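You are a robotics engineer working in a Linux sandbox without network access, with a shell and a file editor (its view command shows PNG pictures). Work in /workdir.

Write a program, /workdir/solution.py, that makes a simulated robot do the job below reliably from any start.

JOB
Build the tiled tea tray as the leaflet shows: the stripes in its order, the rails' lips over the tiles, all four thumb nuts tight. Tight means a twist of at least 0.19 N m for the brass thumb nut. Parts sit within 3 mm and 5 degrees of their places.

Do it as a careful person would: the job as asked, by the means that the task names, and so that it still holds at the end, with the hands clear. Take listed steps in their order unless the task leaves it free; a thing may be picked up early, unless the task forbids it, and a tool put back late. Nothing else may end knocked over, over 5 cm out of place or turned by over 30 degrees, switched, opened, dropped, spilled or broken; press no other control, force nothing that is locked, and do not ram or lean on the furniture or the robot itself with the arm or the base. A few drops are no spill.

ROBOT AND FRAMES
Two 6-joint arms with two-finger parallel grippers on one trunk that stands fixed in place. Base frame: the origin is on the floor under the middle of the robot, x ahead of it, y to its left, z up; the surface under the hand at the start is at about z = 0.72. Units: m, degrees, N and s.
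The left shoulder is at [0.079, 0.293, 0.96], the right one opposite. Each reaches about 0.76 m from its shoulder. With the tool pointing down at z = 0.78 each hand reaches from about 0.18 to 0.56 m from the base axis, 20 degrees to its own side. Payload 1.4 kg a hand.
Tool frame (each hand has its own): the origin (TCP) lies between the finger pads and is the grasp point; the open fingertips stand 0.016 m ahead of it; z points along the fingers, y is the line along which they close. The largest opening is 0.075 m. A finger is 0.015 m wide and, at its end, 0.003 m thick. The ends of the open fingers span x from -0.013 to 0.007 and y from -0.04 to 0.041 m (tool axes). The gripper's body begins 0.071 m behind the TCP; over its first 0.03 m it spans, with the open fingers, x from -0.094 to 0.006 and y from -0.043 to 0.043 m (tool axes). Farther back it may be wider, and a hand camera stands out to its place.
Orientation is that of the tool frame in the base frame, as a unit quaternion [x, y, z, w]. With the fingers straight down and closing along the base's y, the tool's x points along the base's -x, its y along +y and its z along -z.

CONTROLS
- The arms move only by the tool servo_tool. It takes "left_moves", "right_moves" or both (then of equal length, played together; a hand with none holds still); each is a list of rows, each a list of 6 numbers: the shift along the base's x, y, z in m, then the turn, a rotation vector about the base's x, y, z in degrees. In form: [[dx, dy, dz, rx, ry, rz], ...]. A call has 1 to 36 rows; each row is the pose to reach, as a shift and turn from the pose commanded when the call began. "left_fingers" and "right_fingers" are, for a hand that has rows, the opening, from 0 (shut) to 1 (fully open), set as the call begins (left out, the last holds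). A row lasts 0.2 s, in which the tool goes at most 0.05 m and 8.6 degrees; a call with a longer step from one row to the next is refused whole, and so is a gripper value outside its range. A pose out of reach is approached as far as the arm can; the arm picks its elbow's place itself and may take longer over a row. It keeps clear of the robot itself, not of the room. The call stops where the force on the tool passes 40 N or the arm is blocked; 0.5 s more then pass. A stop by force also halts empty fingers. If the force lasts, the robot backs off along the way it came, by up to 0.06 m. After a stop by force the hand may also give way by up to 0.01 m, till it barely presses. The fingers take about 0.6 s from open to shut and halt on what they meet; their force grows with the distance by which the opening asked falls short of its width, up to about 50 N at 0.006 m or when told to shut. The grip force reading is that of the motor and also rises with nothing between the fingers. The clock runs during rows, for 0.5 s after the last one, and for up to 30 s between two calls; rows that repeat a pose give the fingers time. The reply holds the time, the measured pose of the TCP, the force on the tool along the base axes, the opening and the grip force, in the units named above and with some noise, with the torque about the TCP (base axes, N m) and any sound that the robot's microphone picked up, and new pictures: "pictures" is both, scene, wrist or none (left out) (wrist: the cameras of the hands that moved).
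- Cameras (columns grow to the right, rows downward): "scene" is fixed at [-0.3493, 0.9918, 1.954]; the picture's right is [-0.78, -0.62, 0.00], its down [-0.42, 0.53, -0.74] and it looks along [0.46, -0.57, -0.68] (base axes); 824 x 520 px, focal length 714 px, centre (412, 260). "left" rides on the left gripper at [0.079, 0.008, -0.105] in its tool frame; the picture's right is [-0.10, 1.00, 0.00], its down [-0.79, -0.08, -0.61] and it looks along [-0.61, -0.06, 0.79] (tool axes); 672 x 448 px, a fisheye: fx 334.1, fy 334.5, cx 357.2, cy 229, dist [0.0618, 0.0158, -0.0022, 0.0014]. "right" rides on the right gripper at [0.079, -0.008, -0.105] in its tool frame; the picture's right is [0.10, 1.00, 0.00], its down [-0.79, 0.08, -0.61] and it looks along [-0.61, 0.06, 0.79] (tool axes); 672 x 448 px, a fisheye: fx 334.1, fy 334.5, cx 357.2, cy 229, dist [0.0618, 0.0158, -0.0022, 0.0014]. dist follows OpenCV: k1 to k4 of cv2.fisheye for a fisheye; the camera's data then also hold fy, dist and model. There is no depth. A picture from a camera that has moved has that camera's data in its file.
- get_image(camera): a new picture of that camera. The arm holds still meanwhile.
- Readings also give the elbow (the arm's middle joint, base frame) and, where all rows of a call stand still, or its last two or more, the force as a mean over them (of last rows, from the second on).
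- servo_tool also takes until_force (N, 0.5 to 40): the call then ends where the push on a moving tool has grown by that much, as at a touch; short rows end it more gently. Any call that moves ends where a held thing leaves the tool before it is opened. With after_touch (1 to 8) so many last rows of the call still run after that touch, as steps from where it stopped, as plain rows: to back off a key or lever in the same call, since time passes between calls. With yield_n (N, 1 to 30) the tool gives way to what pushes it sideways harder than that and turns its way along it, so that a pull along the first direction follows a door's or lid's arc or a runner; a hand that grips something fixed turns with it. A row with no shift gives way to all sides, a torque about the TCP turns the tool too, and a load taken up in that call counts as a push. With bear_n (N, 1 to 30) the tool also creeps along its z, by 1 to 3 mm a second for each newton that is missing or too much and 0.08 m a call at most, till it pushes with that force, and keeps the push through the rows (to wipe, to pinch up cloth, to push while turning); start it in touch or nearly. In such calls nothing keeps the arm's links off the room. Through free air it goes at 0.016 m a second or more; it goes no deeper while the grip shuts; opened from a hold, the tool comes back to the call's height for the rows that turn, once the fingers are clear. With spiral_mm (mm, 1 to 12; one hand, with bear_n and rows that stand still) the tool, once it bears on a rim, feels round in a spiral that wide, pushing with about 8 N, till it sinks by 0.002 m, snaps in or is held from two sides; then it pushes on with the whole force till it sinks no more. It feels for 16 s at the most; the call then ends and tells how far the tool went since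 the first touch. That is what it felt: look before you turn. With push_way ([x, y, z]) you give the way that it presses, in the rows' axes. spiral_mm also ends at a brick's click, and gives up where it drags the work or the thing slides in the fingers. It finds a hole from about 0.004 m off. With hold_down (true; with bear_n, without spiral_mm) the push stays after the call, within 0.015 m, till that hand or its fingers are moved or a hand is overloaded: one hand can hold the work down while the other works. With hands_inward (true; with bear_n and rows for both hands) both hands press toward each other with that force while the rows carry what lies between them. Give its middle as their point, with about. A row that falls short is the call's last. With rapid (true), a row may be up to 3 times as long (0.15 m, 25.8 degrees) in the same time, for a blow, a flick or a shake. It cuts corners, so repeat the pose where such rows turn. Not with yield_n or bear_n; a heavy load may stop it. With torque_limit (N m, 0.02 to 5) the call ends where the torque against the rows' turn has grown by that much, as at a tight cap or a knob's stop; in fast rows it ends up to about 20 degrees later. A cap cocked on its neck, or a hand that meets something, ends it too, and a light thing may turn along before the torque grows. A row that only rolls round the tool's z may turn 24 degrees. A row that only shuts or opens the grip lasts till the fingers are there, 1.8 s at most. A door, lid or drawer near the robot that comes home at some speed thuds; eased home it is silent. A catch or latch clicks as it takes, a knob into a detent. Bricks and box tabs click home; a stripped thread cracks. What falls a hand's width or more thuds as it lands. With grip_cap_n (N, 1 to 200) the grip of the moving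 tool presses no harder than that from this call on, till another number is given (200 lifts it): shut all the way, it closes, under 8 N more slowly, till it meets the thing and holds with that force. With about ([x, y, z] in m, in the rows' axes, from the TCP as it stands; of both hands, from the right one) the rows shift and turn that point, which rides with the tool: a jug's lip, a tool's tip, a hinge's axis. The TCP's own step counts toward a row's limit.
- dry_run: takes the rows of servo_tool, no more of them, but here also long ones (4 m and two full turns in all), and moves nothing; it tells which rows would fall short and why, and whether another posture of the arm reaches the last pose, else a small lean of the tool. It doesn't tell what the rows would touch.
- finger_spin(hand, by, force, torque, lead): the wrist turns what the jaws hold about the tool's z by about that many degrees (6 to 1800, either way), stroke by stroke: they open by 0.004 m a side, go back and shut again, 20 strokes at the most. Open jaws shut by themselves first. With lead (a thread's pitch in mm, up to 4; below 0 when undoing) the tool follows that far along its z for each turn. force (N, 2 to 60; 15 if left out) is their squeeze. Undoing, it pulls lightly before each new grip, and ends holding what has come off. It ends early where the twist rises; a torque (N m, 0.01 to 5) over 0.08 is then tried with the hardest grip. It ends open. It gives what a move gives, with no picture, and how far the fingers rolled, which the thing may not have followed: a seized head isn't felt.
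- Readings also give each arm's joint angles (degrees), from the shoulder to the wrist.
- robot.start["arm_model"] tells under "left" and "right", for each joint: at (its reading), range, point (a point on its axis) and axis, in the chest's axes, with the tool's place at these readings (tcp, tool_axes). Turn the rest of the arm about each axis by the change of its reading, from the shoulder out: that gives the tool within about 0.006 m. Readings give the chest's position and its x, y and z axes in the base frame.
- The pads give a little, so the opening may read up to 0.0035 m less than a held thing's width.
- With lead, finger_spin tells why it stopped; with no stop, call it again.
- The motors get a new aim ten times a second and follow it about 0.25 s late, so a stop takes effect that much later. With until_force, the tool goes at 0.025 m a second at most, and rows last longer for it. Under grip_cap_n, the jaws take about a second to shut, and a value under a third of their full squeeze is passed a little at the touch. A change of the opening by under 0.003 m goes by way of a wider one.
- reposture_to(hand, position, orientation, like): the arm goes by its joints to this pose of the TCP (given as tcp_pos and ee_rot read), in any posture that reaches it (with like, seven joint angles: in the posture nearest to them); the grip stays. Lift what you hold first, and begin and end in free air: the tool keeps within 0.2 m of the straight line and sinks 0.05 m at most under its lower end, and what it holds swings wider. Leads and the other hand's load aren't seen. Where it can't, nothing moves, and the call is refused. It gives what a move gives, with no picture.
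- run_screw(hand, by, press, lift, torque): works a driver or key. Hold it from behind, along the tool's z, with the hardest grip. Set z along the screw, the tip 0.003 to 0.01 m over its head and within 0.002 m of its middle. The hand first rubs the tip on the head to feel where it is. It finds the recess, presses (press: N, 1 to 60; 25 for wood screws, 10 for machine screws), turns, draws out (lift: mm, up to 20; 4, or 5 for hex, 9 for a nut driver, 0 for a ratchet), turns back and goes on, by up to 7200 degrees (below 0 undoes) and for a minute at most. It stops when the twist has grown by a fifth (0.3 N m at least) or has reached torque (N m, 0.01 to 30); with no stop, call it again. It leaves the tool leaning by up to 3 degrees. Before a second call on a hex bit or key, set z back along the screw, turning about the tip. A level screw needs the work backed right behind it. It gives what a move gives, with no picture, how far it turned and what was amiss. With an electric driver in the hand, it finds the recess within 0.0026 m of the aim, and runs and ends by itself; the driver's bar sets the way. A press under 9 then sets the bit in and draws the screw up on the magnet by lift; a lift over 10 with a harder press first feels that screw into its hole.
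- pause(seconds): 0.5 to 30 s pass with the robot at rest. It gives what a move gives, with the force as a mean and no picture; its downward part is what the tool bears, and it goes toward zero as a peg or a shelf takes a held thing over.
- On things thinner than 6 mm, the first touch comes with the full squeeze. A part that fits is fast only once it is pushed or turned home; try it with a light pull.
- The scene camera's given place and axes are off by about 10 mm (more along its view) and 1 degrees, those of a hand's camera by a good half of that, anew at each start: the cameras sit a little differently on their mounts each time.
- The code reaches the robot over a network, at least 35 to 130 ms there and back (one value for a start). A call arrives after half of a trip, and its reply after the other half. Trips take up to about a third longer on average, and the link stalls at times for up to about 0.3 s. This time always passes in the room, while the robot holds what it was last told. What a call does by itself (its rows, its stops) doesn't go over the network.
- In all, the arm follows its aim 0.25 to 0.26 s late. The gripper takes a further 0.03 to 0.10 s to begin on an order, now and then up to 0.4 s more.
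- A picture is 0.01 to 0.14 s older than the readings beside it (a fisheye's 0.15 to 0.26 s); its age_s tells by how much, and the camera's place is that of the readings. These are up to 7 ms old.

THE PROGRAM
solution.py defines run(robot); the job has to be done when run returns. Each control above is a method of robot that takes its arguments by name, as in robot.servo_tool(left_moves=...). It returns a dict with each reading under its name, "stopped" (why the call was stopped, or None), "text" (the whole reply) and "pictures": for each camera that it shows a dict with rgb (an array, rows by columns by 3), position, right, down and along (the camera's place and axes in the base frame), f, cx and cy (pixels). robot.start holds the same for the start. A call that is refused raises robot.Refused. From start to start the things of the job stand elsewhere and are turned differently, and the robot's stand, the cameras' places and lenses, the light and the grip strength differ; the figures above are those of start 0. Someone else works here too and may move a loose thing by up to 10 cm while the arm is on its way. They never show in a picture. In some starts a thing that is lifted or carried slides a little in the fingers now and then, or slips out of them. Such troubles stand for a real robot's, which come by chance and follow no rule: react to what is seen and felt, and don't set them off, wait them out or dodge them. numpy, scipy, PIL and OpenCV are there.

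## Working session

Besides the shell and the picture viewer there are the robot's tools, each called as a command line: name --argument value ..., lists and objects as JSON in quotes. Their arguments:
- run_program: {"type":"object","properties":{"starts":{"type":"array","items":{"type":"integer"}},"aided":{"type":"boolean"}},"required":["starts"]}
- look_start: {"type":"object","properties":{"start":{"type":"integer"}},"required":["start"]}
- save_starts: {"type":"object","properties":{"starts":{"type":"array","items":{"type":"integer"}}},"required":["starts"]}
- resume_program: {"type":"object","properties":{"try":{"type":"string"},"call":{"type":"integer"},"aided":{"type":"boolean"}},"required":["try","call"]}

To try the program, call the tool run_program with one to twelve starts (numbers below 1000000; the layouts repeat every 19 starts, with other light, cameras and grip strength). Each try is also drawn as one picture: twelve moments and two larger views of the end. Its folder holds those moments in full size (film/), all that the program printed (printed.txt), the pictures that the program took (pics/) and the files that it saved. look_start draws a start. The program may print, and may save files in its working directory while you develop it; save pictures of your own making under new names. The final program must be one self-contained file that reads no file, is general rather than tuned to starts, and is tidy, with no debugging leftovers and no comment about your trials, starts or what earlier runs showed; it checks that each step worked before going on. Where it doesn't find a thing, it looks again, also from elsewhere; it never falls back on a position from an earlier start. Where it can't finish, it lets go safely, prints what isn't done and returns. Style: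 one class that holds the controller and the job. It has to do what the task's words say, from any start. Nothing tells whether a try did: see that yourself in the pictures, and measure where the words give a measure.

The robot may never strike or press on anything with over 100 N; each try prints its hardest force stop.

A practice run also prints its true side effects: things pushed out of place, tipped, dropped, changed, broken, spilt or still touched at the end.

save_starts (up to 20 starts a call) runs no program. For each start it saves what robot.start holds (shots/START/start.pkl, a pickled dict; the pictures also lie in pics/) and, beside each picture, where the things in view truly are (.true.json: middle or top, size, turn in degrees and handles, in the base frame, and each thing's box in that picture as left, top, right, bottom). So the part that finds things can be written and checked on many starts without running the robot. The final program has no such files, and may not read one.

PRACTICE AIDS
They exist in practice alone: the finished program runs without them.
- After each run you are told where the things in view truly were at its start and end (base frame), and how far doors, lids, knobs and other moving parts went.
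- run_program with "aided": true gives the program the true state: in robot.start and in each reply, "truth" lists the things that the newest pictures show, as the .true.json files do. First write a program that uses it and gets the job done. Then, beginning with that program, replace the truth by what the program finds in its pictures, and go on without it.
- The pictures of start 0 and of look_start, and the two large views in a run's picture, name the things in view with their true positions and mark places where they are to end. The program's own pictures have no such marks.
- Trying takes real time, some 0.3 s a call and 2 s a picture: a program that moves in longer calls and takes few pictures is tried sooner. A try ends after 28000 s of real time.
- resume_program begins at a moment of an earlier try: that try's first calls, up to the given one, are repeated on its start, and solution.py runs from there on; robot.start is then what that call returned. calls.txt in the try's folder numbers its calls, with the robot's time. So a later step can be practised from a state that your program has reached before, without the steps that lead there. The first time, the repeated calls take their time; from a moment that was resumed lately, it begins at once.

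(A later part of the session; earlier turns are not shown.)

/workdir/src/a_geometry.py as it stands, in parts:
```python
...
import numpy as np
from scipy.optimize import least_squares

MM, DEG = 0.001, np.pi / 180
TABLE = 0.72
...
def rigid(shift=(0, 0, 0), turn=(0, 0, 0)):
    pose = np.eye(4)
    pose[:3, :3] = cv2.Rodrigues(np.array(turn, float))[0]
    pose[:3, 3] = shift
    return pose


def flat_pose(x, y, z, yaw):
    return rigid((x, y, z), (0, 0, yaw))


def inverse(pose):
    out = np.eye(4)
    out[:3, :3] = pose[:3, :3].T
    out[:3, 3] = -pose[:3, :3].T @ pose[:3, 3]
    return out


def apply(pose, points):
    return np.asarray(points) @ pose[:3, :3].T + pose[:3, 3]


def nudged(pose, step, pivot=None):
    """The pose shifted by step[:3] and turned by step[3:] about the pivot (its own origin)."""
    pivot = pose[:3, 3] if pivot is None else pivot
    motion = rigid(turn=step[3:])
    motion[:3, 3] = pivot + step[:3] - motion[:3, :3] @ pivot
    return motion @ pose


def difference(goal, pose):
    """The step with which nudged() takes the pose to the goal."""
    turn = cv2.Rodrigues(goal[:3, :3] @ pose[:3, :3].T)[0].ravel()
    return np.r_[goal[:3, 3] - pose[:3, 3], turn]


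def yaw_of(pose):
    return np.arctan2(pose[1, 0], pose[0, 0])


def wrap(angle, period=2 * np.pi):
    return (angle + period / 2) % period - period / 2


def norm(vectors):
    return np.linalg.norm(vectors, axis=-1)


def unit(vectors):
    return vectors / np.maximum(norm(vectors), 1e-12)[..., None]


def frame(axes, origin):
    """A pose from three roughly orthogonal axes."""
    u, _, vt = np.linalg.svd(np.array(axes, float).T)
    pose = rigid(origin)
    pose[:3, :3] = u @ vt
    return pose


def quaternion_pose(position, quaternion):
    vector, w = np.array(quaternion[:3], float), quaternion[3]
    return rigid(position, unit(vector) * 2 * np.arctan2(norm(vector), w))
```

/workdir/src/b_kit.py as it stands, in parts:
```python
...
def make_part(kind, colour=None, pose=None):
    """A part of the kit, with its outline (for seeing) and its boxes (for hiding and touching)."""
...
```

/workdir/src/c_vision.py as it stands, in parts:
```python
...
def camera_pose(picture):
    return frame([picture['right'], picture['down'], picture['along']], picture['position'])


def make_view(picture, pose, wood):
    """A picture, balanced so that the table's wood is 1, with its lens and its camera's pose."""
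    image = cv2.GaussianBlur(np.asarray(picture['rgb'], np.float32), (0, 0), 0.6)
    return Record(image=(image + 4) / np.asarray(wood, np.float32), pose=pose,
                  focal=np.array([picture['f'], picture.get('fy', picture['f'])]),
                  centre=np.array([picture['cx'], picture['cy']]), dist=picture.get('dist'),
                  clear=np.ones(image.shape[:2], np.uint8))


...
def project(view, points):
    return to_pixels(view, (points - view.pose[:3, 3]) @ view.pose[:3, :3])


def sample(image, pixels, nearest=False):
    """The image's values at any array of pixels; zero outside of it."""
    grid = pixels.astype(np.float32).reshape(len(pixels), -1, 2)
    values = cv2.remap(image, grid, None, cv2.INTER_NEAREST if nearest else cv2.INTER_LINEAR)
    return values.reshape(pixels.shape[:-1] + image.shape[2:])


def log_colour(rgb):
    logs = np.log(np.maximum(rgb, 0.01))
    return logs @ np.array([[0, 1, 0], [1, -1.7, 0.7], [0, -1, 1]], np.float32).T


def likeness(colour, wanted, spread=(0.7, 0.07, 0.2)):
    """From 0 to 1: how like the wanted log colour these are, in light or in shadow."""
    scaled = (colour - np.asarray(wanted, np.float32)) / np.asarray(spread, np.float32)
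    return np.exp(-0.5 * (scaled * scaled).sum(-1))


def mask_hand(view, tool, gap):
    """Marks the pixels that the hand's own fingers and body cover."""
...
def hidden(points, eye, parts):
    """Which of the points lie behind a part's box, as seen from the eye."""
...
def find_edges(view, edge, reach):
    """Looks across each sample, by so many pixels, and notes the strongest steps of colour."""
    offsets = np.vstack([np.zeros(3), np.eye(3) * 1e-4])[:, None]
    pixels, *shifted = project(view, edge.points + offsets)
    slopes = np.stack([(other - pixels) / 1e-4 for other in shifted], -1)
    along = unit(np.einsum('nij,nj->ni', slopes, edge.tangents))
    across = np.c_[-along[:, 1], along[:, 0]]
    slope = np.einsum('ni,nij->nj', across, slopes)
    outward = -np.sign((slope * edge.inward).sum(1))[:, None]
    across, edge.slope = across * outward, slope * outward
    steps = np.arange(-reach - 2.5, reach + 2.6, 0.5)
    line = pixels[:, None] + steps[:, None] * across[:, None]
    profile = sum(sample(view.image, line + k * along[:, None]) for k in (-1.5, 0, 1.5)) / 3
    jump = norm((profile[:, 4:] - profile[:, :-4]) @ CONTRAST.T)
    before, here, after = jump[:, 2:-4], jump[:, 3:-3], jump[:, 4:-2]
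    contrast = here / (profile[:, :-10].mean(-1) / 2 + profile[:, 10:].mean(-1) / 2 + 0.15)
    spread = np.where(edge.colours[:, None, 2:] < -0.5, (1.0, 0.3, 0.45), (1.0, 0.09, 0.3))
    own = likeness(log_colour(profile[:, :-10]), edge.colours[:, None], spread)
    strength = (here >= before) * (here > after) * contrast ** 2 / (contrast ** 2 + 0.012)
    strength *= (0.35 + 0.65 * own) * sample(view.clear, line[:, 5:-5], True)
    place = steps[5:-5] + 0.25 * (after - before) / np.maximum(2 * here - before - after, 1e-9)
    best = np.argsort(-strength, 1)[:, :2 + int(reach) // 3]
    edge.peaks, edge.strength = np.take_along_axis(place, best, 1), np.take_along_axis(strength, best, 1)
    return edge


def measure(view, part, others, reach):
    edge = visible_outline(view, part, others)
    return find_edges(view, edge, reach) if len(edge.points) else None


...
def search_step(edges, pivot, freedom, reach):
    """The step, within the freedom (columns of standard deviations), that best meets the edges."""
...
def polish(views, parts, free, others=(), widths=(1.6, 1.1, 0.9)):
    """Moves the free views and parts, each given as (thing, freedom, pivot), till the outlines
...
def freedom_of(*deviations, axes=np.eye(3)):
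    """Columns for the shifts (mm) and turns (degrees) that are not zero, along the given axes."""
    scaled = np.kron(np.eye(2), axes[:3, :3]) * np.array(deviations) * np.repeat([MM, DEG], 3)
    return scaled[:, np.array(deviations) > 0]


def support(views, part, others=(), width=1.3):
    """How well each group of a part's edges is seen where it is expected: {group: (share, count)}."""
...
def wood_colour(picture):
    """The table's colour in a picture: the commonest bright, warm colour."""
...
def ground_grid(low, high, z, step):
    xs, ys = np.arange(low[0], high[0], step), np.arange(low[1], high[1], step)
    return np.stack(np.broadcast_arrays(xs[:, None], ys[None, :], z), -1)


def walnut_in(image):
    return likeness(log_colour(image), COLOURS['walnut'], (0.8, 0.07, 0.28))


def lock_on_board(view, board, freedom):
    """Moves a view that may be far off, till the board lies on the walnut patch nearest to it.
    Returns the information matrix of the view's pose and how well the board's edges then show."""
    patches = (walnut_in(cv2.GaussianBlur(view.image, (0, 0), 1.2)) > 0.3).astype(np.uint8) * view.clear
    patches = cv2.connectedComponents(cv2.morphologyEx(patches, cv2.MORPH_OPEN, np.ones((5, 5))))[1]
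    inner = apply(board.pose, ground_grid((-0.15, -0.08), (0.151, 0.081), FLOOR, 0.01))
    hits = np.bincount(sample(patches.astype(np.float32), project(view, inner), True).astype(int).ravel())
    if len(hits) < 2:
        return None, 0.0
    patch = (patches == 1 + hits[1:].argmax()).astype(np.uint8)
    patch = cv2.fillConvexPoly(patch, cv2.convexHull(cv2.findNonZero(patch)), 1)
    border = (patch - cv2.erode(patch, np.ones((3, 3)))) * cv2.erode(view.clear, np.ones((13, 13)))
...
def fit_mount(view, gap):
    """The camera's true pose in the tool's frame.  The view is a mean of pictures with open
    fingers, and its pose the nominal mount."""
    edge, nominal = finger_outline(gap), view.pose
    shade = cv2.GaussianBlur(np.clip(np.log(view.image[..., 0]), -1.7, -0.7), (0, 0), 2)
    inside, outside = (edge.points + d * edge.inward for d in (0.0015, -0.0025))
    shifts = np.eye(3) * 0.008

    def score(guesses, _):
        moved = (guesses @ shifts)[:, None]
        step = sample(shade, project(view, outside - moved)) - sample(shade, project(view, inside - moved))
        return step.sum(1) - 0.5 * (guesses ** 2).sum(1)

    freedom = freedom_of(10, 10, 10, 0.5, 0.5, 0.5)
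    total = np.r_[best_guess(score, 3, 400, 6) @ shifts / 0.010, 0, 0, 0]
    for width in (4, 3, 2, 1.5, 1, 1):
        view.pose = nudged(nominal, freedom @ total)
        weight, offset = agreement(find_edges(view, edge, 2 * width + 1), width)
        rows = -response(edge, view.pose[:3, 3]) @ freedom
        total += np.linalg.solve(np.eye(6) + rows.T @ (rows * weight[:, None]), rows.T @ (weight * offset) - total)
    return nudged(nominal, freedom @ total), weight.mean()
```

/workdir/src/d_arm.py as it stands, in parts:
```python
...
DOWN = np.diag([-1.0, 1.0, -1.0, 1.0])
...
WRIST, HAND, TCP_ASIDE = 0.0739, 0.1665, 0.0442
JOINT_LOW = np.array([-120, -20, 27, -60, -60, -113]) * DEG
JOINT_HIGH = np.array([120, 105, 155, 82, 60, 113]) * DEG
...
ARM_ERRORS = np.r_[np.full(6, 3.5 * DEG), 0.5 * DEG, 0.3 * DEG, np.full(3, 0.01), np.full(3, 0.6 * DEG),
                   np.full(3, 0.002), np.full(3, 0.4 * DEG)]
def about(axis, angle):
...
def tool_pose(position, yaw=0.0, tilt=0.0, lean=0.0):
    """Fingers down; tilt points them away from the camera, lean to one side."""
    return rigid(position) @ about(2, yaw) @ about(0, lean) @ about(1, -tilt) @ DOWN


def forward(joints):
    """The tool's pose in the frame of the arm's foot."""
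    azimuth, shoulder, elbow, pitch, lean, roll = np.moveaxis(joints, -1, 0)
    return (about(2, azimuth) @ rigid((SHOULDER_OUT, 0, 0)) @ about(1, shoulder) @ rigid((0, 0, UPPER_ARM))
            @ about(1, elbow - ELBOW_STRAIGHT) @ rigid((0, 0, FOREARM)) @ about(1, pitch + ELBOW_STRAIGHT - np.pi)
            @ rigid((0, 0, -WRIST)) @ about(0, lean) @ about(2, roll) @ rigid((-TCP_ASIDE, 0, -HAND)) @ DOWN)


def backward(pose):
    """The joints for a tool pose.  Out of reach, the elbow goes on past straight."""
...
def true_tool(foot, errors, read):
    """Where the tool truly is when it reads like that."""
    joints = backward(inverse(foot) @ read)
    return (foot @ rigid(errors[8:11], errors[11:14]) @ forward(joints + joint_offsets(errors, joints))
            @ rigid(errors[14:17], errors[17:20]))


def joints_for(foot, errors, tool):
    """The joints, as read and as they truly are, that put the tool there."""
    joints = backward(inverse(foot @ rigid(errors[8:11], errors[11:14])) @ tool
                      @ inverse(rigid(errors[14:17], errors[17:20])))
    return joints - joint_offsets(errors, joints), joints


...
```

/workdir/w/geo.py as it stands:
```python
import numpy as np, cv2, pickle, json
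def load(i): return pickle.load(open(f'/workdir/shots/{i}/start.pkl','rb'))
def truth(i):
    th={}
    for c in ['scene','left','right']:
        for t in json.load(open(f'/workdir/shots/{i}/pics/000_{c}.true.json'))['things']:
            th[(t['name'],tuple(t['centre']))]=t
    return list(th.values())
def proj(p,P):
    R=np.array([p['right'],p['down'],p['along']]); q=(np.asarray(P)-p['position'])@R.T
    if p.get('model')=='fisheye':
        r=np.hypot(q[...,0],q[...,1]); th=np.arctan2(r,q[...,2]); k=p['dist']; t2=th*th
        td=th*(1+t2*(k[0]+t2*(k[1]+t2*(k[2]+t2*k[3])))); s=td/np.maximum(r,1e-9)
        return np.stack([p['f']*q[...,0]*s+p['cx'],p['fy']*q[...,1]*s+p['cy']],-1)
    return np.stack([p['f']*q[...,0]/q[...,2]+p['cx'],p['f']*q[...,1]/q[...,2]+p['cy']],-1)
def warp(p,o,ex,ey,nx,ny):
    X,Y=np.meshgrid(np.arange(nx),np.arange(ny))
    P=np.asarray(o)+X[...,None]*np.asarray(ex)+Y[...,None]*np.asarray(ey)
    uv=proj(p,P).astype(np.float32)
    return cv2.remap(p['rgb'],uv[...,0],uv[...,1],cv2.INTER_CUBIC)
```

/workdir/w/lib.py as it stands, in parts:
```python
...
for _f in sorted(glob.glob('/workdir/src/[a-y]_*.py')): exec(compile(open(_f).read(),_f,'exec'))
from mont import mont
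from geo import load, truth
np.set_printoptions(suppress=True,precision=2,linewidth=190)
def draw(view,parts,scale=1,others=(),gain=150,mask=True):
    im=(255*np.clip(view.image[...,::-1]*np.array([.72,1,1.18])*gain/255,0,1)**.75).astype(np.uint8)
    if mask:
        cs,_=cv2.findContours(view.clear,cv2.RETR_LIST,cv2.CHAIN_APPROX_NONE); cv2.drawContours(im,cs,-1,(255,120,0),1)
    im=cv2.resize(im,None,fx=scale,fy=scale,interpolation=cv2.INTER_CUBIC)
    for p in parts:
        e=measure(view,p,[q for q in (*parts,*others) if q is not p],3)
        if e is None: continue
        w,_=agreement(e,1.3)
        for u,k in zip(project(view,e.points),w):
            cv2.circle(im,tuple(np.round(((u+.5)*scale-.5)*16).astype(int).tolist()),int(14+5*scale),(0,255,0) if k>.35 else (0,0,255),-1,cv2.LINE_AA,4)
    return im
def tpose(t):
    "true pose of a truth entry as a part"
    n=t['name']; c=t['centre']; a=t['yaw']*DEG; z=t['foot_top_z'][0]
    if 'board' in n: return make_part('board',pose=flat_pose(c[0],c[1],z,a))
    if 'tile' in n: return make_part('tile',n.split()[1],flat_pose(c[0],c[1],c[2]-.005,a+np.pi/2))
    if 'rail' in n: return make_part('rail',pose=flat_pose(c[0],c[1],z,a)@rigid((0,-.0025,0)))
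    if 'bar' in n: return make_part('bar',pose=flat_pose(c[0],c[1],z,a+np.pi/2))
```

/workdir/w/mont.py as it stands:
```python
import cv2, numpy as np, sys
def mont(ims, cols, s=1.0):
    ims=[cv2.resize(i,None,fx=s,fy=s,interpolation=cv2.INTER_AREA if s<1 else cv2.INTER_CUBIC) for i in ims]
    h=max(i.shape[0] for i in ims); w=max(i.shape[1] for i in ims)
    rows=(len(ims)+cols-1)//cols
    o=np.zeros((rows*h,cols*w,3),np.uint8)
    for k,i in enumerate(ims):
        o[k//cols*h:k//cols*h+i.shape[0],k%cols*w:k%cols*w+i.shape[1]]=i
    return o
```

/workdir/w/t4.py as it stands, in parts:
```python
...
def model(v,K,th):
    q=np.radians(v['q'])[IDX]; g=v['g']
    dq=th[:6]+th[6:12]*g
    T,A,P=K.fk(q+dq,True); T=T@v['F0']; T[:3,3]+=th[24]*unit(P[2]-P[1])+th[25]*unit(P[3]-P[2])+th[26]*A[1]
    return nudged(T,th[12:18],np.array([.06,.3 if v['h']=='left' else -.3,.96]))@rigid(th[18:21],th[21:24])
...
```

```bash
cd /workdir; python - <<'E'
p='src/a_geometry.py'; s=open(p).read()
s=s.replace("from scipy.optimize import least_squares\n","")
open(p,'w').write(s)
p='src/c_vision.py'; s=open(p).read()
s=s.replace('''    """A picture, balanced so that the table's wood is 1, with its lens and its camera's pose."""
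    image = cv2.GaussianBlur(np.asarray(picture['rgb'], np.float32), (0, 0), 0.6)
    return Record(image=(image + 4) / np.asarray(wood, np.float32), pose=pose,
''','''    """A picture with its lens, its camera's pose and the colour that the table has in it."""
    image = cv2.GaussianBlur(np.asarray(picture['rgb']), (0, 0), 0.6)
    return Record(image=image, wood=np.asarray(wood, np.float32), pose=pose,
''')
s=s.replace('''def log_colour(rgb):''','''def balanced(view, rgb):
    """Colours scaled so that the table's wood is 1 in each channel."""
    return (rgb.astype(np.float32) + 4) / view.wood


def log_colour(rgb):''')
s=s.replace("sum(sample(view.image, line + k * along[:, None]) for k in (-1.5, 0, 1.5)) / 3","sum(balanced(view, sample(view.image, line + k * along[:, None])) for k in (-1.5, 0, 1.5)) / 3")
s=s.replace("walnut_in(cv2.GaussianBlur(view.image, (0, 0), 1.2))","walnut_in(balanced(view, cv2.GaussianBlur(view.image, (0, 0), 1.2)))")
s=s.replace("np.log(view.image[..., 0])","np.log(balanced(view, view.image)[..., 0])")
s=s.replace("return likeness(log_colour(image), COLOURS['walnut'], (0.8, 0.07, 0.28))","return likeness(colour, COLOURS['walnut'], (0.8, 0.07, 0.28))").replace("def walnut_in(image)","def walnut_in(colour)").replace("walnut_in(balanced(view, cv2.GaussianBlur(view.image, (0, 0), 1.2)))","walnut_in(log_colour(balanced(view, cv2.GaussianBlur(view.image, (0, 0), 1.2))))")
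open(p,'w').write(s)
p='w/lib.py'; s=open(p).read()
s=s.replace("view.image[...,::-1]*","balanced(view,view.image)[...,::-1]*").replace("from mont import mont","from mont import mont\nfrom scipy.optimize import least_squares")
open(p,'w').write(s)
E
cat > src/e_search.py <<'E'

# ---------------------------------------------------------------- finding things on the table

PLAN_STEP = 0.002


def plan_view(views, origin, half, z=TABLE + 0.014, step=PLAN_STEP):
    """The log colours of a level square round the origin's pose, blended from the views."""
    grid = apply(flat_pose(*origin[:2, 3], z, yaw_of(origin)), ground_grid(-np.array(half), half, 0.0, step))
    total, weights = np.zeros(grid.shape, np.float32), np.zeros(grid.shape[:2], np.float32)
    for view in views:
        pixels, sight = project(view, grid), view.pose[:3, 3] - grid
        weight = sample(view.clear, pixels, True) * (sight[..., 2] / (sight * sight).sum(-1)) ** 4
        total += weight[..., None] * log_colour(balanced(view, sample(view.image, pixels)))
        weights += weight
    return Record(colour=total / np.maximum(weights, 1e-9)[..., None], seen=weights > 0, grid=grid)


def turned(plan, image, angle):
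    """The image turned so that the direction at that angle runs along its rows; also a function
    from a place in it to the point on the table."""
    rows, columns = image.shape[:2]
    c, s = np.cos(angle), np.sin(angle)
    size = np.array([abs(c) * rows + abs(s) * columns, abs(s) * rows + abs(c) * columns]).astype(int)
    matrix = np.array([[s, c], [c, -s]])
    matrix = np.c_[matrix, np.array([columns, rows]) / 2 - matrix @ size / 2]
    image = cv2.warpAffine(image, matrix, tuple(size.tolist()), flags=cv2.INTER_LINEAR | cv2.WARP_INVERSE_MAP)
    corner = plan.grid[0, 0]
    axes = np.array([plan.grid[0, 1] - corner, plan.grid[1, 0] - corner])
    return image, lambda row, column: corner + matrix @ (column, row, 1) @ axes


def peaks_of(score, floor, count):
    rows, columns = np.nonzero((score > floor) & (score >= cv2.dilate(score, np.ones((7, 7)))))
    order = np.argsort(-score[rows, columns])[:count]
    return list(zip(rows[order], columns[order]))


def find_board(views, origin, half):
    """The board's rough pose, its front toward the robot, or None."""
    step = 0.006
    plan = plan_view(views, origin, half, TABLE + FRAME_TOP, step)
    walnut = np.minimum(1.5 * walnut_in(plan.colour), 1) * plan.seen
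    wood = likeness(plan.colour, (0, 0, 0), (0.6, 0.06, 0.12)) * plan.seen
    best, pose = 0.4, None
    for angle in np.arange(0, np.pi, 4 * DEG):
        image, place = turned(plan, np.dstack([walnut, 0.3 * wood - walnut]).astype(np.float32), angle)
        inner, outer = cv2.blur(image, (55, 31)), cv2.blur(image[..., 1], (63, 39))
        score = inner[..., 0] + (outer * 63 * 39 - inner[..., 1] * 55 * 31) / (63 * 39 - 55 * 31)
        if score.max() > best:
            best, middle = score.max(), place(*np.unravel_index(score.argmax(), score.shape))
            pose = flat_pose(*middle[:2], TABLE, angle + yaw_of(origin))
    if pose is not None and pose[:2, 1] @ pose[:2, 3] < 0:
        pose = pose @ about(2, np.pi)
    return pose


def find_mats(plan):
    """The green mats, as things with a pose and a box."""
    green = (likeness(plan.colour, COLOURS['mat'], (0.6, 0.07, 0.12)) > 0.3).astype(np.uint8) * plan.seen
    green = cv2.morphologyEx(green, cv2.MORPH_OPEN, np.ones((2, 2)))
    count, labels = cv2.connectedComponents(cv2.dilate(green, np.ones((19, 19))))
    mats = []
    for label in range(1, count):
        points = plan.grid[(labels == label) & (green > 0)][:, :2]
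        if len(points) * PLAN_STEP ** 2 > 0.01:
            middle, size, angle = cv2.minAreaRect(points.astype(np.float32))
            mats.append(Record(kind='mat', pose=flat_pose(*middle, TABLE, angle * DEG),
                               boxes=np.array([box(size[0] / 2, size[1] / 2, 0, MAT_HEIGHT)])))
    return mats


def find_strips(plan, shapes):
    """Guesses, best first, at where strips of the given (length, width) lie: (score, shape,
    x, y, yaw, colour).  A strip needs a step of colour along both sides and at both ends."""
    scale = np.float32([1, 4, 2.5])
    image = plan.colour * scale
    heading = np.arctan2(*(plan.grid[1, 0] - plan.grid[0, 0])[1::-1])
    guesses = []
    for angle in np.arange(0, np.pi, 3 * DEG):
        colour, place = turned(plan, image, angle)
        streaks, bands = cv2.blur(colour, (31, 1))[:, ::2], cv2.blur(colour, (2, 5))[:, ::2]
        sides = ((np.roll(streaks, 1, 0) - np.roll(streaks, -1, 0)) ** 2) @ np.ones(3, np.float32)
        ends = ((np.roll(bands, 1, 1) - np.roll(bands, -1, 1)) ** 2) @ np.ones(3, np.float32)
        sides, ends = (np.log(0.05 + g / (g + 0.02)) for g in (sides, ends))
        for length, width in shapes:
            end, piece = round(length / 4 / PLAN_STEP), round((length / 2 - 0.035) / 2 / PLAN_STEP)
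            low, high = int(width / 2 / PLAN_STEP), round(width / PLAN_STEP) - int(width / 2 / PLAN_STEP)
            loose = cv2.dilate(sides, np.ones((3, 1))) if length > 0.15 else sides
            pair = np.roll(loose, low, 0) + np.roll(loose, -high, 0)
            score = sum(np.roll(part, way * shift, 1) for part, shift in ((pair, piece), (ends, end)) for way in (-1, 1))
            for row, column in peaks_of(score + np.roll(pair, 0, 1), -5.0, 25):
                inside = streaks[row - 1:row + 2, max(column - piece, 0):column + piece + 1]
                guesses.append((score[row, column] + pair[row, column], (length, width), *place(row, 2 * column)[:2],
                                heading + angle, np.median(inside.reshape(-1, 3), 0) / scale))
    return sorted(guesses, key=lambda guess: -guess[0])


def find_discs(plan):
    """Places, best first, where a brass patch of a nut's size lies."""
    brass = likeness(plan.colour, COLOURS['brass'], (0.9, 0.3, 0.45)) * np.clip(-plan.colour[..., 2] / 0.4, 0, 1)
    brass = (brass * plan.seen).astype(np.float32)
    score = cv2.GaussianBlur(brass, (0, 0), 3) - cv2.GaussianBlur(brass, (0, 0), 9)
    return [plan.grid[row, column, :2] for row, column in peaks_of(score, 0.12, 14)]


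def ground_height(points, things):
    """The height of what lies under each point: the table, or a thing's broad top."""
    heights = np.full(len(points), TABLE)
    for thing in things:
        local, (low, high) = apply(inverse(thing.pose), points), thing.boxes[0]
        over = ((local[:, :2] > low[:2]) & (local[:, :2] < high[:2])).all(1)
        local[:, 2] = high[2]
        heights = np.where(over, np.maximum(heights, apply(thing.pose, local)[:, 2]), heights)
    return heights


def resting_pose(part, x, y, yaw, things):
    """How the part lies there: on the two places that carry it, on both sides of its middle."""
    pose = flat_pose(x, y, TABLE, yaw)
    if part.kind == 'nut':
        return flat_pose(x, y, ground_height(pose[None, :3, 3], things)[0], yaw)
    along = np.linspace(-0.49, 0.49, 40) * part.size[0]
    heights = np.max([ground_height(apply(pose, np.c_[along, np.full(40, side * part.size[1]), 0 * along]), things)
                      for side in (-0.3, 0.3)], 0)
    slopes = (heights[20:] - heights[:20, None]) / (along[20:] - along[:20, None])
    middles = heights[20:] - slopes * along[20:]
    pair = np.unravel_index(middles.argmax(), middles.shape)
    return flat_pose(x, y, middles[pair], yaw) @ about(1, -np.arctan(slopes[pair]))


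def top_colours(views, part, others):
    """Log colours of the part's top, one row for each spot and view."""
    spots = ground_grid(-0.4 * part.size, 0.41 * part.size, part.size[2], 0.006)[:, :3].reshape(-1, 3)
    spots, rows = apply(part.pose, spots), [np.zeros((0, 3))]
    for view in views:
        pixels = project(view, spots)
        shown = (sample(view.clear, pixels, True) > 0) & ~hidden(spots, view.pose[:3, 3], [part, *others])
        rows.append(log_colour(balanced(view, sample(view.image, pixels)))[shown])
    return np.vstack(rows)


def colour_name(colours, names):
    """The name that fits the colours best.  Glare only adds blue, so the yellower spots count."""
    typical = np.r_[np.median(colours[:, :2], 0), np.percentile(colours[:, 2], 25)]
    return max(names, key=lambda name: likeness(typical, COLOURS[name], (0.6, 0.09, 0.14)))


def clearness(views, part, others):
    """From 0 to 1: how clearly the part shows in the views where it is thought to lie."""
    groups = support(views, part, others)
    if 0 not in groups or groups[0][1] < 8:
        return 0.0
    if part.kind == 'nut':
        return groups[0][0]
    ends = [share for group, (share, count) in groups.items() if group > 0 and count >= 3]
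    return float(np.sqrt(groups[0][0] * np.mean(ends))) if ends else 0.0


def fit_loose(views, part, under, others, spread=4.0):
    """Fits a part that lies about where its pose says.  Returns how clearly it shows."""
    for _ in range(2):
        part.pose = resting_pose(part, *part.pose[:2, 3], yaw_of(part.pose), under)
        edges = [edge for edge in (measure(view, part, others, 9) for view in views) if edge]
        if not edges:
            return 0.0
        turn = 0 if part.kind == 'nut' else 0.07 * spread / part.size[0]
        freedom = freedom_of(spread, spread * 0.7, 1, 0, 0.3 * turn, turn, axes=part.pose)
        part.pose = nudged(part.pose, search_step(edges, part.pose[:3, 3], freedom, 9))
        spread /= 2
    freedom = freedom_of(2, 2, 1.5, 2, 1.5, 0 if part.kind == 'nut' else 1, axes=part.pose)
    polish(views, [part], [(part, freedom, part.pose[:3, 3].copy())], others, (1.5, 1.1))
    return clearness(views, part, others)


def best_views(views, point, count=4):
    """The views that show the point best."""
    def merit(view):
        around = point + np.array([(0.04, 0, 0), (-0.04, 0, 0), (0, 0.04, 0), (0, -0.04, 0), (0, 0, 0)])
        sight = view.pose[:3, 3] - point
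        return sample(view.clear, project(view, around), True).mean() ** 2 * sight[2] / (sight @ sight)

    return [view for view in sorted(views, key=merit, reverse=True)[:count] if merit(view) > 0]


def overlap(part, other):
    """The share of the part's middle line that lies within the other part."""
    line = np.linspace(-0.45, 0.45, 15)[:, None] * (part.size[0], 0, 0) + (0, 0, part.size[2] / 2)
    local = apply(inverse(other.pose) @ part.pose, line) - (0, 0, other.size[2] / 2)
    return (np.abs(local) < other.size / 2 + (0, 0.002, 0.001)).all(1).mean()


def find_parts(views, plan, wanted, known, mats):
    """Finds as many as it can of the wanted (kind, colour) pairs, apart from the known parts."""
    models = {name: make_part(*name) for name in set(wanted)}
    shapes = {tuple(model.size[:2]) for model in models.values() if model.kind != 'nut'}
    guesses = [(('nut', None), *place, 0.0) for place in find_discs(plan) if ('nut', None) in models]
    for _, shape, x, y, yaw, colour in find_strips(plan, shapes) if shapes else ():
        names = [name for name, model in models.items() if tuple(model.size[:2]) == shape]
        like = {name: likeness(colour, COLOURS[name[1] or 'walnut'], (0.6, 0.08, 0.17)) for name in names}
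        name = max(like, key=like.get)
        again = any(tuple(models[other].size[:2]) == shape and np.hypot(x - ox, y - oy) < 0.012
                    and abs(wrap(yaw - oyaw, np.pi)) < 10 * DEG for other, ox, oy, oyaw in guesses)
        if like[name] > 0.15 and not again:
            guesses.append((name, x, y, yaw))
    found = []
    for name, x, y, yaw in guesses[:30 + 4 * len(wanted)]:
        part, sure = make_part(*name), [other for merit, other in found if merit > 0.6]
        part.pose = resting_pose(part, x, y, yaw, mats)
        if any(overlap(part, other) > 0.3 for other in sure + [p for p in known if p.seat is None and p.kind != 'board']):
            continue
        near, tries = best_views(views, part.pose[:3, 3]), []
        for half_turn in (0, np.pi) if part.kind == 'rail' else (0,):
            part.pose = flat_pose(x, y, TABLE, yaw + half_turn) @ rigid((0, -0.0025 * (part.kind == 'rail'), 0))
            tries.append((fit_loose(near, part, mats + known, known), part.pose))
        merit, part.pose = max(tries, key=lambda attempt: attempt[0])
        if merit > 0.4:
            names = [c for c in WIDTHS if WIDTHS[c] == part.size[1]] + ['mat', 'walnut'] + ['brass'] * (part.kind == 'nut')
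            colour = colour_name(top_colours(near, part, known), names + ['beige'] * (part.kind != 'tile'))
            if part.kind == 'tile' and colour in WIDTHS:
                found.append((merit, make_part('tile', colour, part.pose)))
            elif part.kind != 'tile' and colour == ('brass' if part.kind == 'nut' else 'walnut'):
                found.append((merit, part))
    chosen, wanted = [], list(wanted)
    for merit, part in sorted(found, key=lambda entry: -entry[0] - 0.5 * (entry[1].kind == 'rail')):
        if (part.kind, part.colour) in wanted and all(overlap(part, other) < 0.3 for other in chosen + known):
            wanted.remove((part.kind, part.colour))
            part.merit = merit
            chosen.append(part)
    return chosen

E
cat > w/t7.py <<'E'
from lib import *
for s in range(19):
    d=load(s); V=[]
    for h,p in d['pictures'].items():
        v=make_view(p,camera_pose(p),wood_colour(p))
        if h!='scene': mask_hand(v,quaternion_pose(d[h+'_tcp_pos'],d[h+'_ee_rot']),d[h+'_finger_gap'])
        V.append(v)
    t0=time.time(); b=find_board(V,flat_pose(.42,0,0,0),(.33,.75)); T=[tpose(t) for t in truth(s) if 'board' in t['name']][0].pose
    print(s,None if b is None else ((b[:2,3]-T[:2,3])*1e3,round(wrap(yaw_of(b)-yaw_of(T))/DEG)),round(time.time()-t0,2))
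E
python w/t7.py
```

```text
0 (array([ 1.57, 15.03]), 2) 0.19
1 (array([-11.37,  -9.91]), -1) 0.18
2 (array([-6.03,  2.05]), 3) 0.18
3 (array([-12.66,   9.02]), 4) 0.16
4 (array([18.24,  9.92]), 2) 0.17
5 (array([-7.77,  4.9 ]), 2) 0.19
6 (array([-30.56,  18.47]), -6) 0.17
7 (array([  2.18, -45.69]), 5) 0.18
8 (array([-4.78,  1.48]), -2) 0.2
9 (array([10.4 ,  0.35]), -4) 0.18
10 (array([  9.36, -17.45]), 0) 0.18
11 (array([-19.69, -13.76]), 2) 0.19
12 (array([-22. ,  17.8]), -2) 0.18
13 (array([-5.13,  7.75]), -1) 0.17
14 (array([-13.5 ,  -3.73]), 2) 0.15
15 (array([-21.37,  -6.13]), 0) 0.18
16 (array([1.63, 4.95]), 2) 0.18
17 (array([-25.75,  37.82]), -1) 0.18
18 (array([-8.91,  4.35]), 5) 0.17
```

```bash
cd /workdir; df -h /workdir | tail -1; cat >> src/d_arm.py <<'E'

def path_between(start, goal, pace):
    """Poses for the rows of a move, in the foot's frame.  The wrist swings round the foot, so that
    the way stays within reach, and a level load stays level."""
    def numbers(pose):
        wrist = pose[:3, 3] - TCP_ASIDE * pose[:3, 0] - HAND * pose[:3, 2]
        azimuth = np.arctan2(wrist[1], wrist[0])
        turn = about(2, -azimuth) @ pose @ DOWN
        return np.array([azimuth, norm(wrist[:2]), pose[2, 3], np.arctan2(-turn[0, 1], turn[1, 1]),
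                         np.arctan2(turn[2, 0], turn[2, 2]), np.arcsin(turn[2, 1])])

    def pose_at(share):
        azimuth, radius, height, yaw, tilt, lean = first + share * (last - first)
        pose = tool_pose((0, 0, 0), azimuth + yaw, tilt, lean)
        pose[:3, 3] = radius * about(2, azimuth)[:3, 0] + TCP_ASIDE * pose[:3, 0] + HAND * pose[:3, 2]
        pose[2, 3] = height
        return forward(np.clip(backward(pose), JOINT_LOW - (0, 0, 8 * DEG, 0, 0, 4 * DEG), JOINT_HIGH + 4 * DEG))

    first, last = numbers(start), numbers(goal)
    rough = [pose_at(share) for share in np.linspace(0, 1, 7)]
    steps = [difference(b, a) for a, b in zip(rough, rough[1:])]
    count = int(np.ceil(6 * max(max(norm(s[:3]) / 0.044, norm(s[3:]) / (7.5 * DEG), 1e-6) for s in steps) / pace))
    return [pose_at((index + 1) / count) for index in range(count)]

E
cat > src/f_controller.py <<'E'

class TrayBuilder:
    """The controller of both arms, and the job.  A step that goes wrong raises RuntimeError."""

    def __init__(self, robot):
        self.robot, self.arms = robot, {}
        self.board, self.parts, self.mats = None, [], []
        for side, way in zip(SIDES, (1, -1)):
            picture = robot.start['pictures'][side]
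            arm = Record(side=side, way=way, foot=rigid((0.06, 0.3 * way, robot.start['chest position'][2])),
                         errors=np.zeros(len(ARM_ERRORS)), fix=np.eye(4), wood=wood_colour(picture),
                         held=None, grip=None, parked=False)
            self.take_readings(arm, robot.start)
            arm.command, arm.mount = arm.read, inverse(arm.read) @ camera_pose(picture)
            self.arms[side] = arm

    # ------------------------------------------------------------ moving

    def take_readings(self, arm, reply):
        arm.read = quaternion_pose(reply[f'{arm.side}_tcp_pos'], reply[f'{arm.side}_ee_rot'])
        arm.gap, arm.force = reply[f'{arm.side}_finger_gap'], np.array(reply[f'{arm.side}_force'])

    def tool(self, arm):
        """Where the tool truly is."""
        return arm.fix @ true_tool(arm.foot, arm.errors, arm.read)

    def reading_for(self, arm, tool):
        return arm.foot @ forward(joints_for(arm.foot, arm.errors, inverse(arm.fix) @ tool)[0])

    def room(self, arm, tools):
        """How far the joints stay from their limits at these tool poses."""
        return np.minimum(*map(joint_room, joints_for(arm.foot, arm.errors, tools)))

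    def servo(self, arm, commands, gap=None, picture=False, may_stop=False, **options):
        """Plays commanded poses, in as many calls as they need."""
        if gap is not None:
            options[f'{arm.side}_fingers'] = float(np.clip(gap / 0.075, 0, 1))
        while commands:
            steps = [difference(pose, arm.command) for pose in commands[:36]]
            count = next((i for i, step in enumerate(steps) if norm(step[3:]) > 150 * DEG), len(steps))
            options[f'{arm.side}_moves'] = [(step / np.repeat([1, DEG], 3)).tolist() for step in steps[:count]]
            if picture and count == len(commands):
                options['pictures'] = 'wrist'
            reply = self.robot.servo_tool(**options)
            self.take_readings(arm, reply)
            arm.command, commands = commands[count - 1], commands[count:]
            if reply['stopped'] or 'out of reach' in reply['text']:
                arm.command = arm.read
            dbg_servo(self, arm, reply)  #dbg
            if reply['stopped']:
                if may_stop:
                    break
                raise RuntimeError(f'the {arm.side} hand was stopped')
        return reply

    def move(self, arm, *goals, pace=1.0, rest=1, **options):
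        """Takes the tool through true poses, resting so many rows at the last."""
        commands, to_foot = [arm.command], inverse(arm.foot)
        for goal in goals:
            rows = path_between(to_foot @ commands[-1], to_foot @ self.reading_for(arm, goal), pace)
            commands += [arm.foot @ row for row in rows + rows[-1:]]
        arm.parked = arm.parked and not goals
        commands = commands[1:-1] + commands[-1:] * rest
        return self.servo(arm, commands, **options)

    def settle(self, arm, goal, tolerance=0.4 * MM, lever=0.07, tries=4):
        """Works against the joints' friction till the readings show the goal."""
        wanted = self.reading_for(arm, goal)
        for _ in range(tries):
            step = difference(wanted, arm.read)
            if norm(step[:2]) + lever * abs(step[5]) < tolerance and abs(step[2]) < 1.5 * tolerance:
                return
            self.servo(arm, [nudged(arm.command, np.clip(step, -0.01, 0.01) if norm(step[3:]) < 0.02 else step * 0.5)] * 2)

    def safe_height(self, arm):
        """The height of the TCP at which the hand and its load pass over everything."""
        tops = [apply(thing.pose, thing.boxes[:, 1])[:, 2].max() for thing in self.things() if thing is not arm.held]
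        return max(tops, default=TABLE + 0.1) + TIP + (0.028 if arm.held else 0.02)

    def lifted(self, arm, pose, height):
        """The pose raised to that height, and drawn in as far as the arm needs for it."""
        pose = rigid(max(height - pose[2, 3], 0) * UP) @ pose
        inward = unit(np.r_[arm.foot[:2, 3] - pose[:2, 3], 0])
        options = np.array([rigid(inward * distance) @ pose for distance in np.arange(0, 0.15, 0.005)])
        return options[np.argmax(self.room(arm, options) > -2 * DEG)]

    def travel(self, arm, goal, **options):
        """Goes up, across and down to the goal, with the other arm out of the way."""
        for other in self.arms.values():
            if other is not arm:
                self.park(other)
        here, height = self.tool(arm), self.safe_height(arm)
        if norm(difference(goal, here)[:2]) > 0.08:
            arm.fix = np.eye(4)
            here = self.tool(arm)
        return self.move(arm, self.lifted(arm, here, height), self.lifted(arm, goal, height), goal, **options)

    def park(self, arm):
        if not arm.parked:
            azimuth, height = arm.way * 42 * DEG, TABLE + 0.23
            place = arm.foot[:3, 3] + 0.27 * about(2, azimuth)[:3, 0]
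            here = self.tool(arm)
            self.move(arm, self.lifted(arm, here, self.safe_height(arm)),
                      tool_pose((*(arm.foot[:2, 3] + (0.27, 0)), height), 0, 10 * DEG),
                      tool_pose((*place[:2], height), azimuth, 10 * DEG))
            arm.parked = True

    def things(self):
        return [self.board, *self.parts] if self.board else []

    # ------------------------------------------------------------ surveying

    def viewpoint(self, arm, target, yaw, tilt, distance):
        """A tool pose from which the camera sees the target, turned by yaw from the arm's heading."""
        outward = unit(np.r_[target[:2] - arm.foot[:2, 3], 0])
        for back in np.r_[np.arange(0, 0.3, 0.01), -np.arange(0, 0.3, 0.01)]:
            pose = tool_pose((0, 0, 0), np.arctan2(outward[1], outward[0]) + yaw, tilt)
            sight = pose[:3, :3] @ (-np.sin(17 * DEG), 0, np.cos(17 * DEG))
            pose[:3, 3] = target - distance * sight - pose[:3, :3] @ arm.mount[:3, 3] - back * outward
            pose[2, 3] = max(pose[2, 3], self.safe_height(arm) + 0.02)
            if self.room(arm, pose) > (3 if arm.errors.any() else 9) * DEG and norm(pose[:2, 3] - arm.foot[:2, 3]) > 0.17:
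                return pose
        return None

    def view_of(self, arm, reply):
        tool = self.tool(arm)
        view = make_view(reply['pictures'][arm.side], tool @ arm.mount, arm.wood)
        mask_hand(view, tool, arm.gap)
        return view

    def sight_board(self):
        """Finds the board roughly: in the first pictures, else in new ones from other places."""
        pictures = self.robot.start['pictures']
        views = [make_view(pictures['scene'], camera_pose(pictures['scene']), wood_colour(pictures['scene']))]
        views += [self.view_of(arm, self.robot.start) for arm in self.arms.values()]
        for side, y in (('right', -0.1), ('left', 0.1), ('right', -0.4), ('left', 0.4), (None, None)):
            pose = find_board(views, flat_pose(0.42, 0, 0, 0), (0.33, 0.75))
            if pose is not None:
                self.board = make_part('board', pose=pose)
                return
            if side:
                arm = self.arms[side]
                goal = self.viewpoint(arm, np.array([0.42, y, TABLE]), 0, 10 * DEG, 0.34)
                views = [self.view_of(arm, self.travel(arm, goal, rest=3, picture=True))]
        raise RuntimeError('the board is not to be seen')

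    def photograph(self, arm, targets, gap):
        """Pictures of (place on the board's plane, yaw, tilt, distance), each with its readings."""
        shots = []
        for place, yaw, tilt, distance in targets:
            goal = self.viewpoint(arm, apply(self.board.pose, (*place, 0)), yaw * DEG, tilt * DEG, distance)
            if goal is not None:
                reply = self.travel(arm, goal, rest=3, gap=gap, picture=True)
                shots.append(Record(arm=arm, read=arm.read, gap=arm.gap, picture=reply['pictures'][arm.side]))
        return shots

    def develop(self, shot):
        arm = shot.arm
        tool = true_tool(arm.foot, arm.errors, shot.read)
        view = make_view(shot.picture, tool @ arm.mount, arm.wood)
        mask_hand(view, tool, shot.gap)
        return view

    def calibrate(self, arm, sightings):
        """Measures where the arm's camera sits and how its readings err, on pictures of the board."""
        shots = self.photograph(arm, [((0, 0), arm.way * yaw, tilt, distance) for yaw, tilt, distance in (
            (0, 10, 0.34), (50, 15, 0.31), (90, 8, 0.28), (20, 32, 0.31), (-10, 3, 0.25), (-45, 12, 0.29),
            (-85, 25, 0.29))], 0.075)
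        arm.wood = np.median([wood_colour(shot.picture) for shot in shots], 0)
        mean = dict(shots[0].picture, rgb=np.mean([shot.picture['rgb'] for shot in shots], 0, np.float32))
        arm.mount, share = fit_mount(make_view(mean, arm.mount, arm.wood), np.mean([shot.gap for shot in shots]))
        dbg('mount', arm.side, share)  #dbg
        waiting = shots
        for spread in (1.0, 0.3, 1.5):
            for shot in waiting:
                view = self.develop(shot)
                shot.weight, clear = lock_on_board(view, self.board, spread * freedom_of(25, 25, 25, 4, 4, 4))
                dbg('lock', arm.side, clear)  #dbg
                if clear > 0.6:
                    shot.on_board = inverse(self.board.pose) @ view.pose
                    sightings.append(shot)
                    self.fit_errors(sightings)
            waiting = [shot for shot in waiting if not hasattr(shot, 'on_board')]
        return len(shots) - len(waiting) >= 4 and share > 0.5

    def fit_errors(self, sightings):
        """Fits both arms' errors and the board's place to the cameras' poses as seen on the board."""
        size, origin = len(ARM_ERRORS), self.board.pose
        scatter = np.diag(np.repeat([0.6 * MM, 0.15 * DEG], 3) ** 2)
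        whiten = [np.linalg.cholesky(np.linalg.inv(np.linalg.inv(shot.weight) + scatter)).T for shot in sightings]

        def misfit(x, shots):
            board = nudged(origin, np.r_[x[-3:-1], 0, 0, 0, x[-1]])
            errors = dict(zip(SIDES, (x[:size], x[size:-3])))
            return np.array([difference(board @ shot.on_board, true_tool(
                shot.arm.foot, errors[shot.arm.side], shot.read) @ shot.arm.mount) for shot in shots])

        x = np.r_[self.arms['left'].errors, self.arms['right'].errors, 0, 0, 0]
        spread = np.r_[ARM_ERRORS, ARM_ERRORS, 0.05, 0.05, 0.2]
        for _ in range(2):
            misfits, information, pull = misfit(x, sightings), np.diag(spread ** -2), -x / spread ** 2
            for shot, matrix, base in zip(sightings, whiten, misfits):
                first = size * SIDES.index(shot.arm.side)
                rows = np.zeros((6, len(x)))
                for k in [*range(first, first + size), -3, -2, -1]:
                    rows[:, k] = matrix @ (base - misfit(x + 1e-5 * np.eye(len(x))[k], [shot])[0]) / 1e-5
                trust = 1 / np.sqrt(1 + (norm(matrix @ base) / 5) ** 2)
                information += trust * rows.T @ rows
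                pull += trust * rows.T @ matrix @ base
            x = x + np.linalg.solve(information, pull)
        self.arms['left'].errors, self.arms['right'].errors = x[:size], x[size:-3]
        self.board.pose = nudged(origin, np.r_[x[-3:-1], 0, 0, 0, x[-1]])
        dbg_fit(misfit(x, sightings))  #dbg

    def survey(self):
        """Calibrates both arms on the board, then finds the mats and the kit's parts around it."""
        self.sight_board()
        sightings, shots = [], []
        for arm in (self.arms['right'], self.arms['left']):
            side = -arm.way
            if norm(self.board.pose[:2, 3] - arm.foot[:2, 3]) < 0.68:
                if not self.calibrate(arm, sightings) and not self.calibrate(arm, sightings):
                    raise RuntimeError(f'the {arm.side} camera does not make out the board')
            else:
                del self.arms[arm.side]
            shots += []
        return sightings
E
echo ok
```

```text
/dev/vda        252G  2.0G   80G   3% /
ok
```

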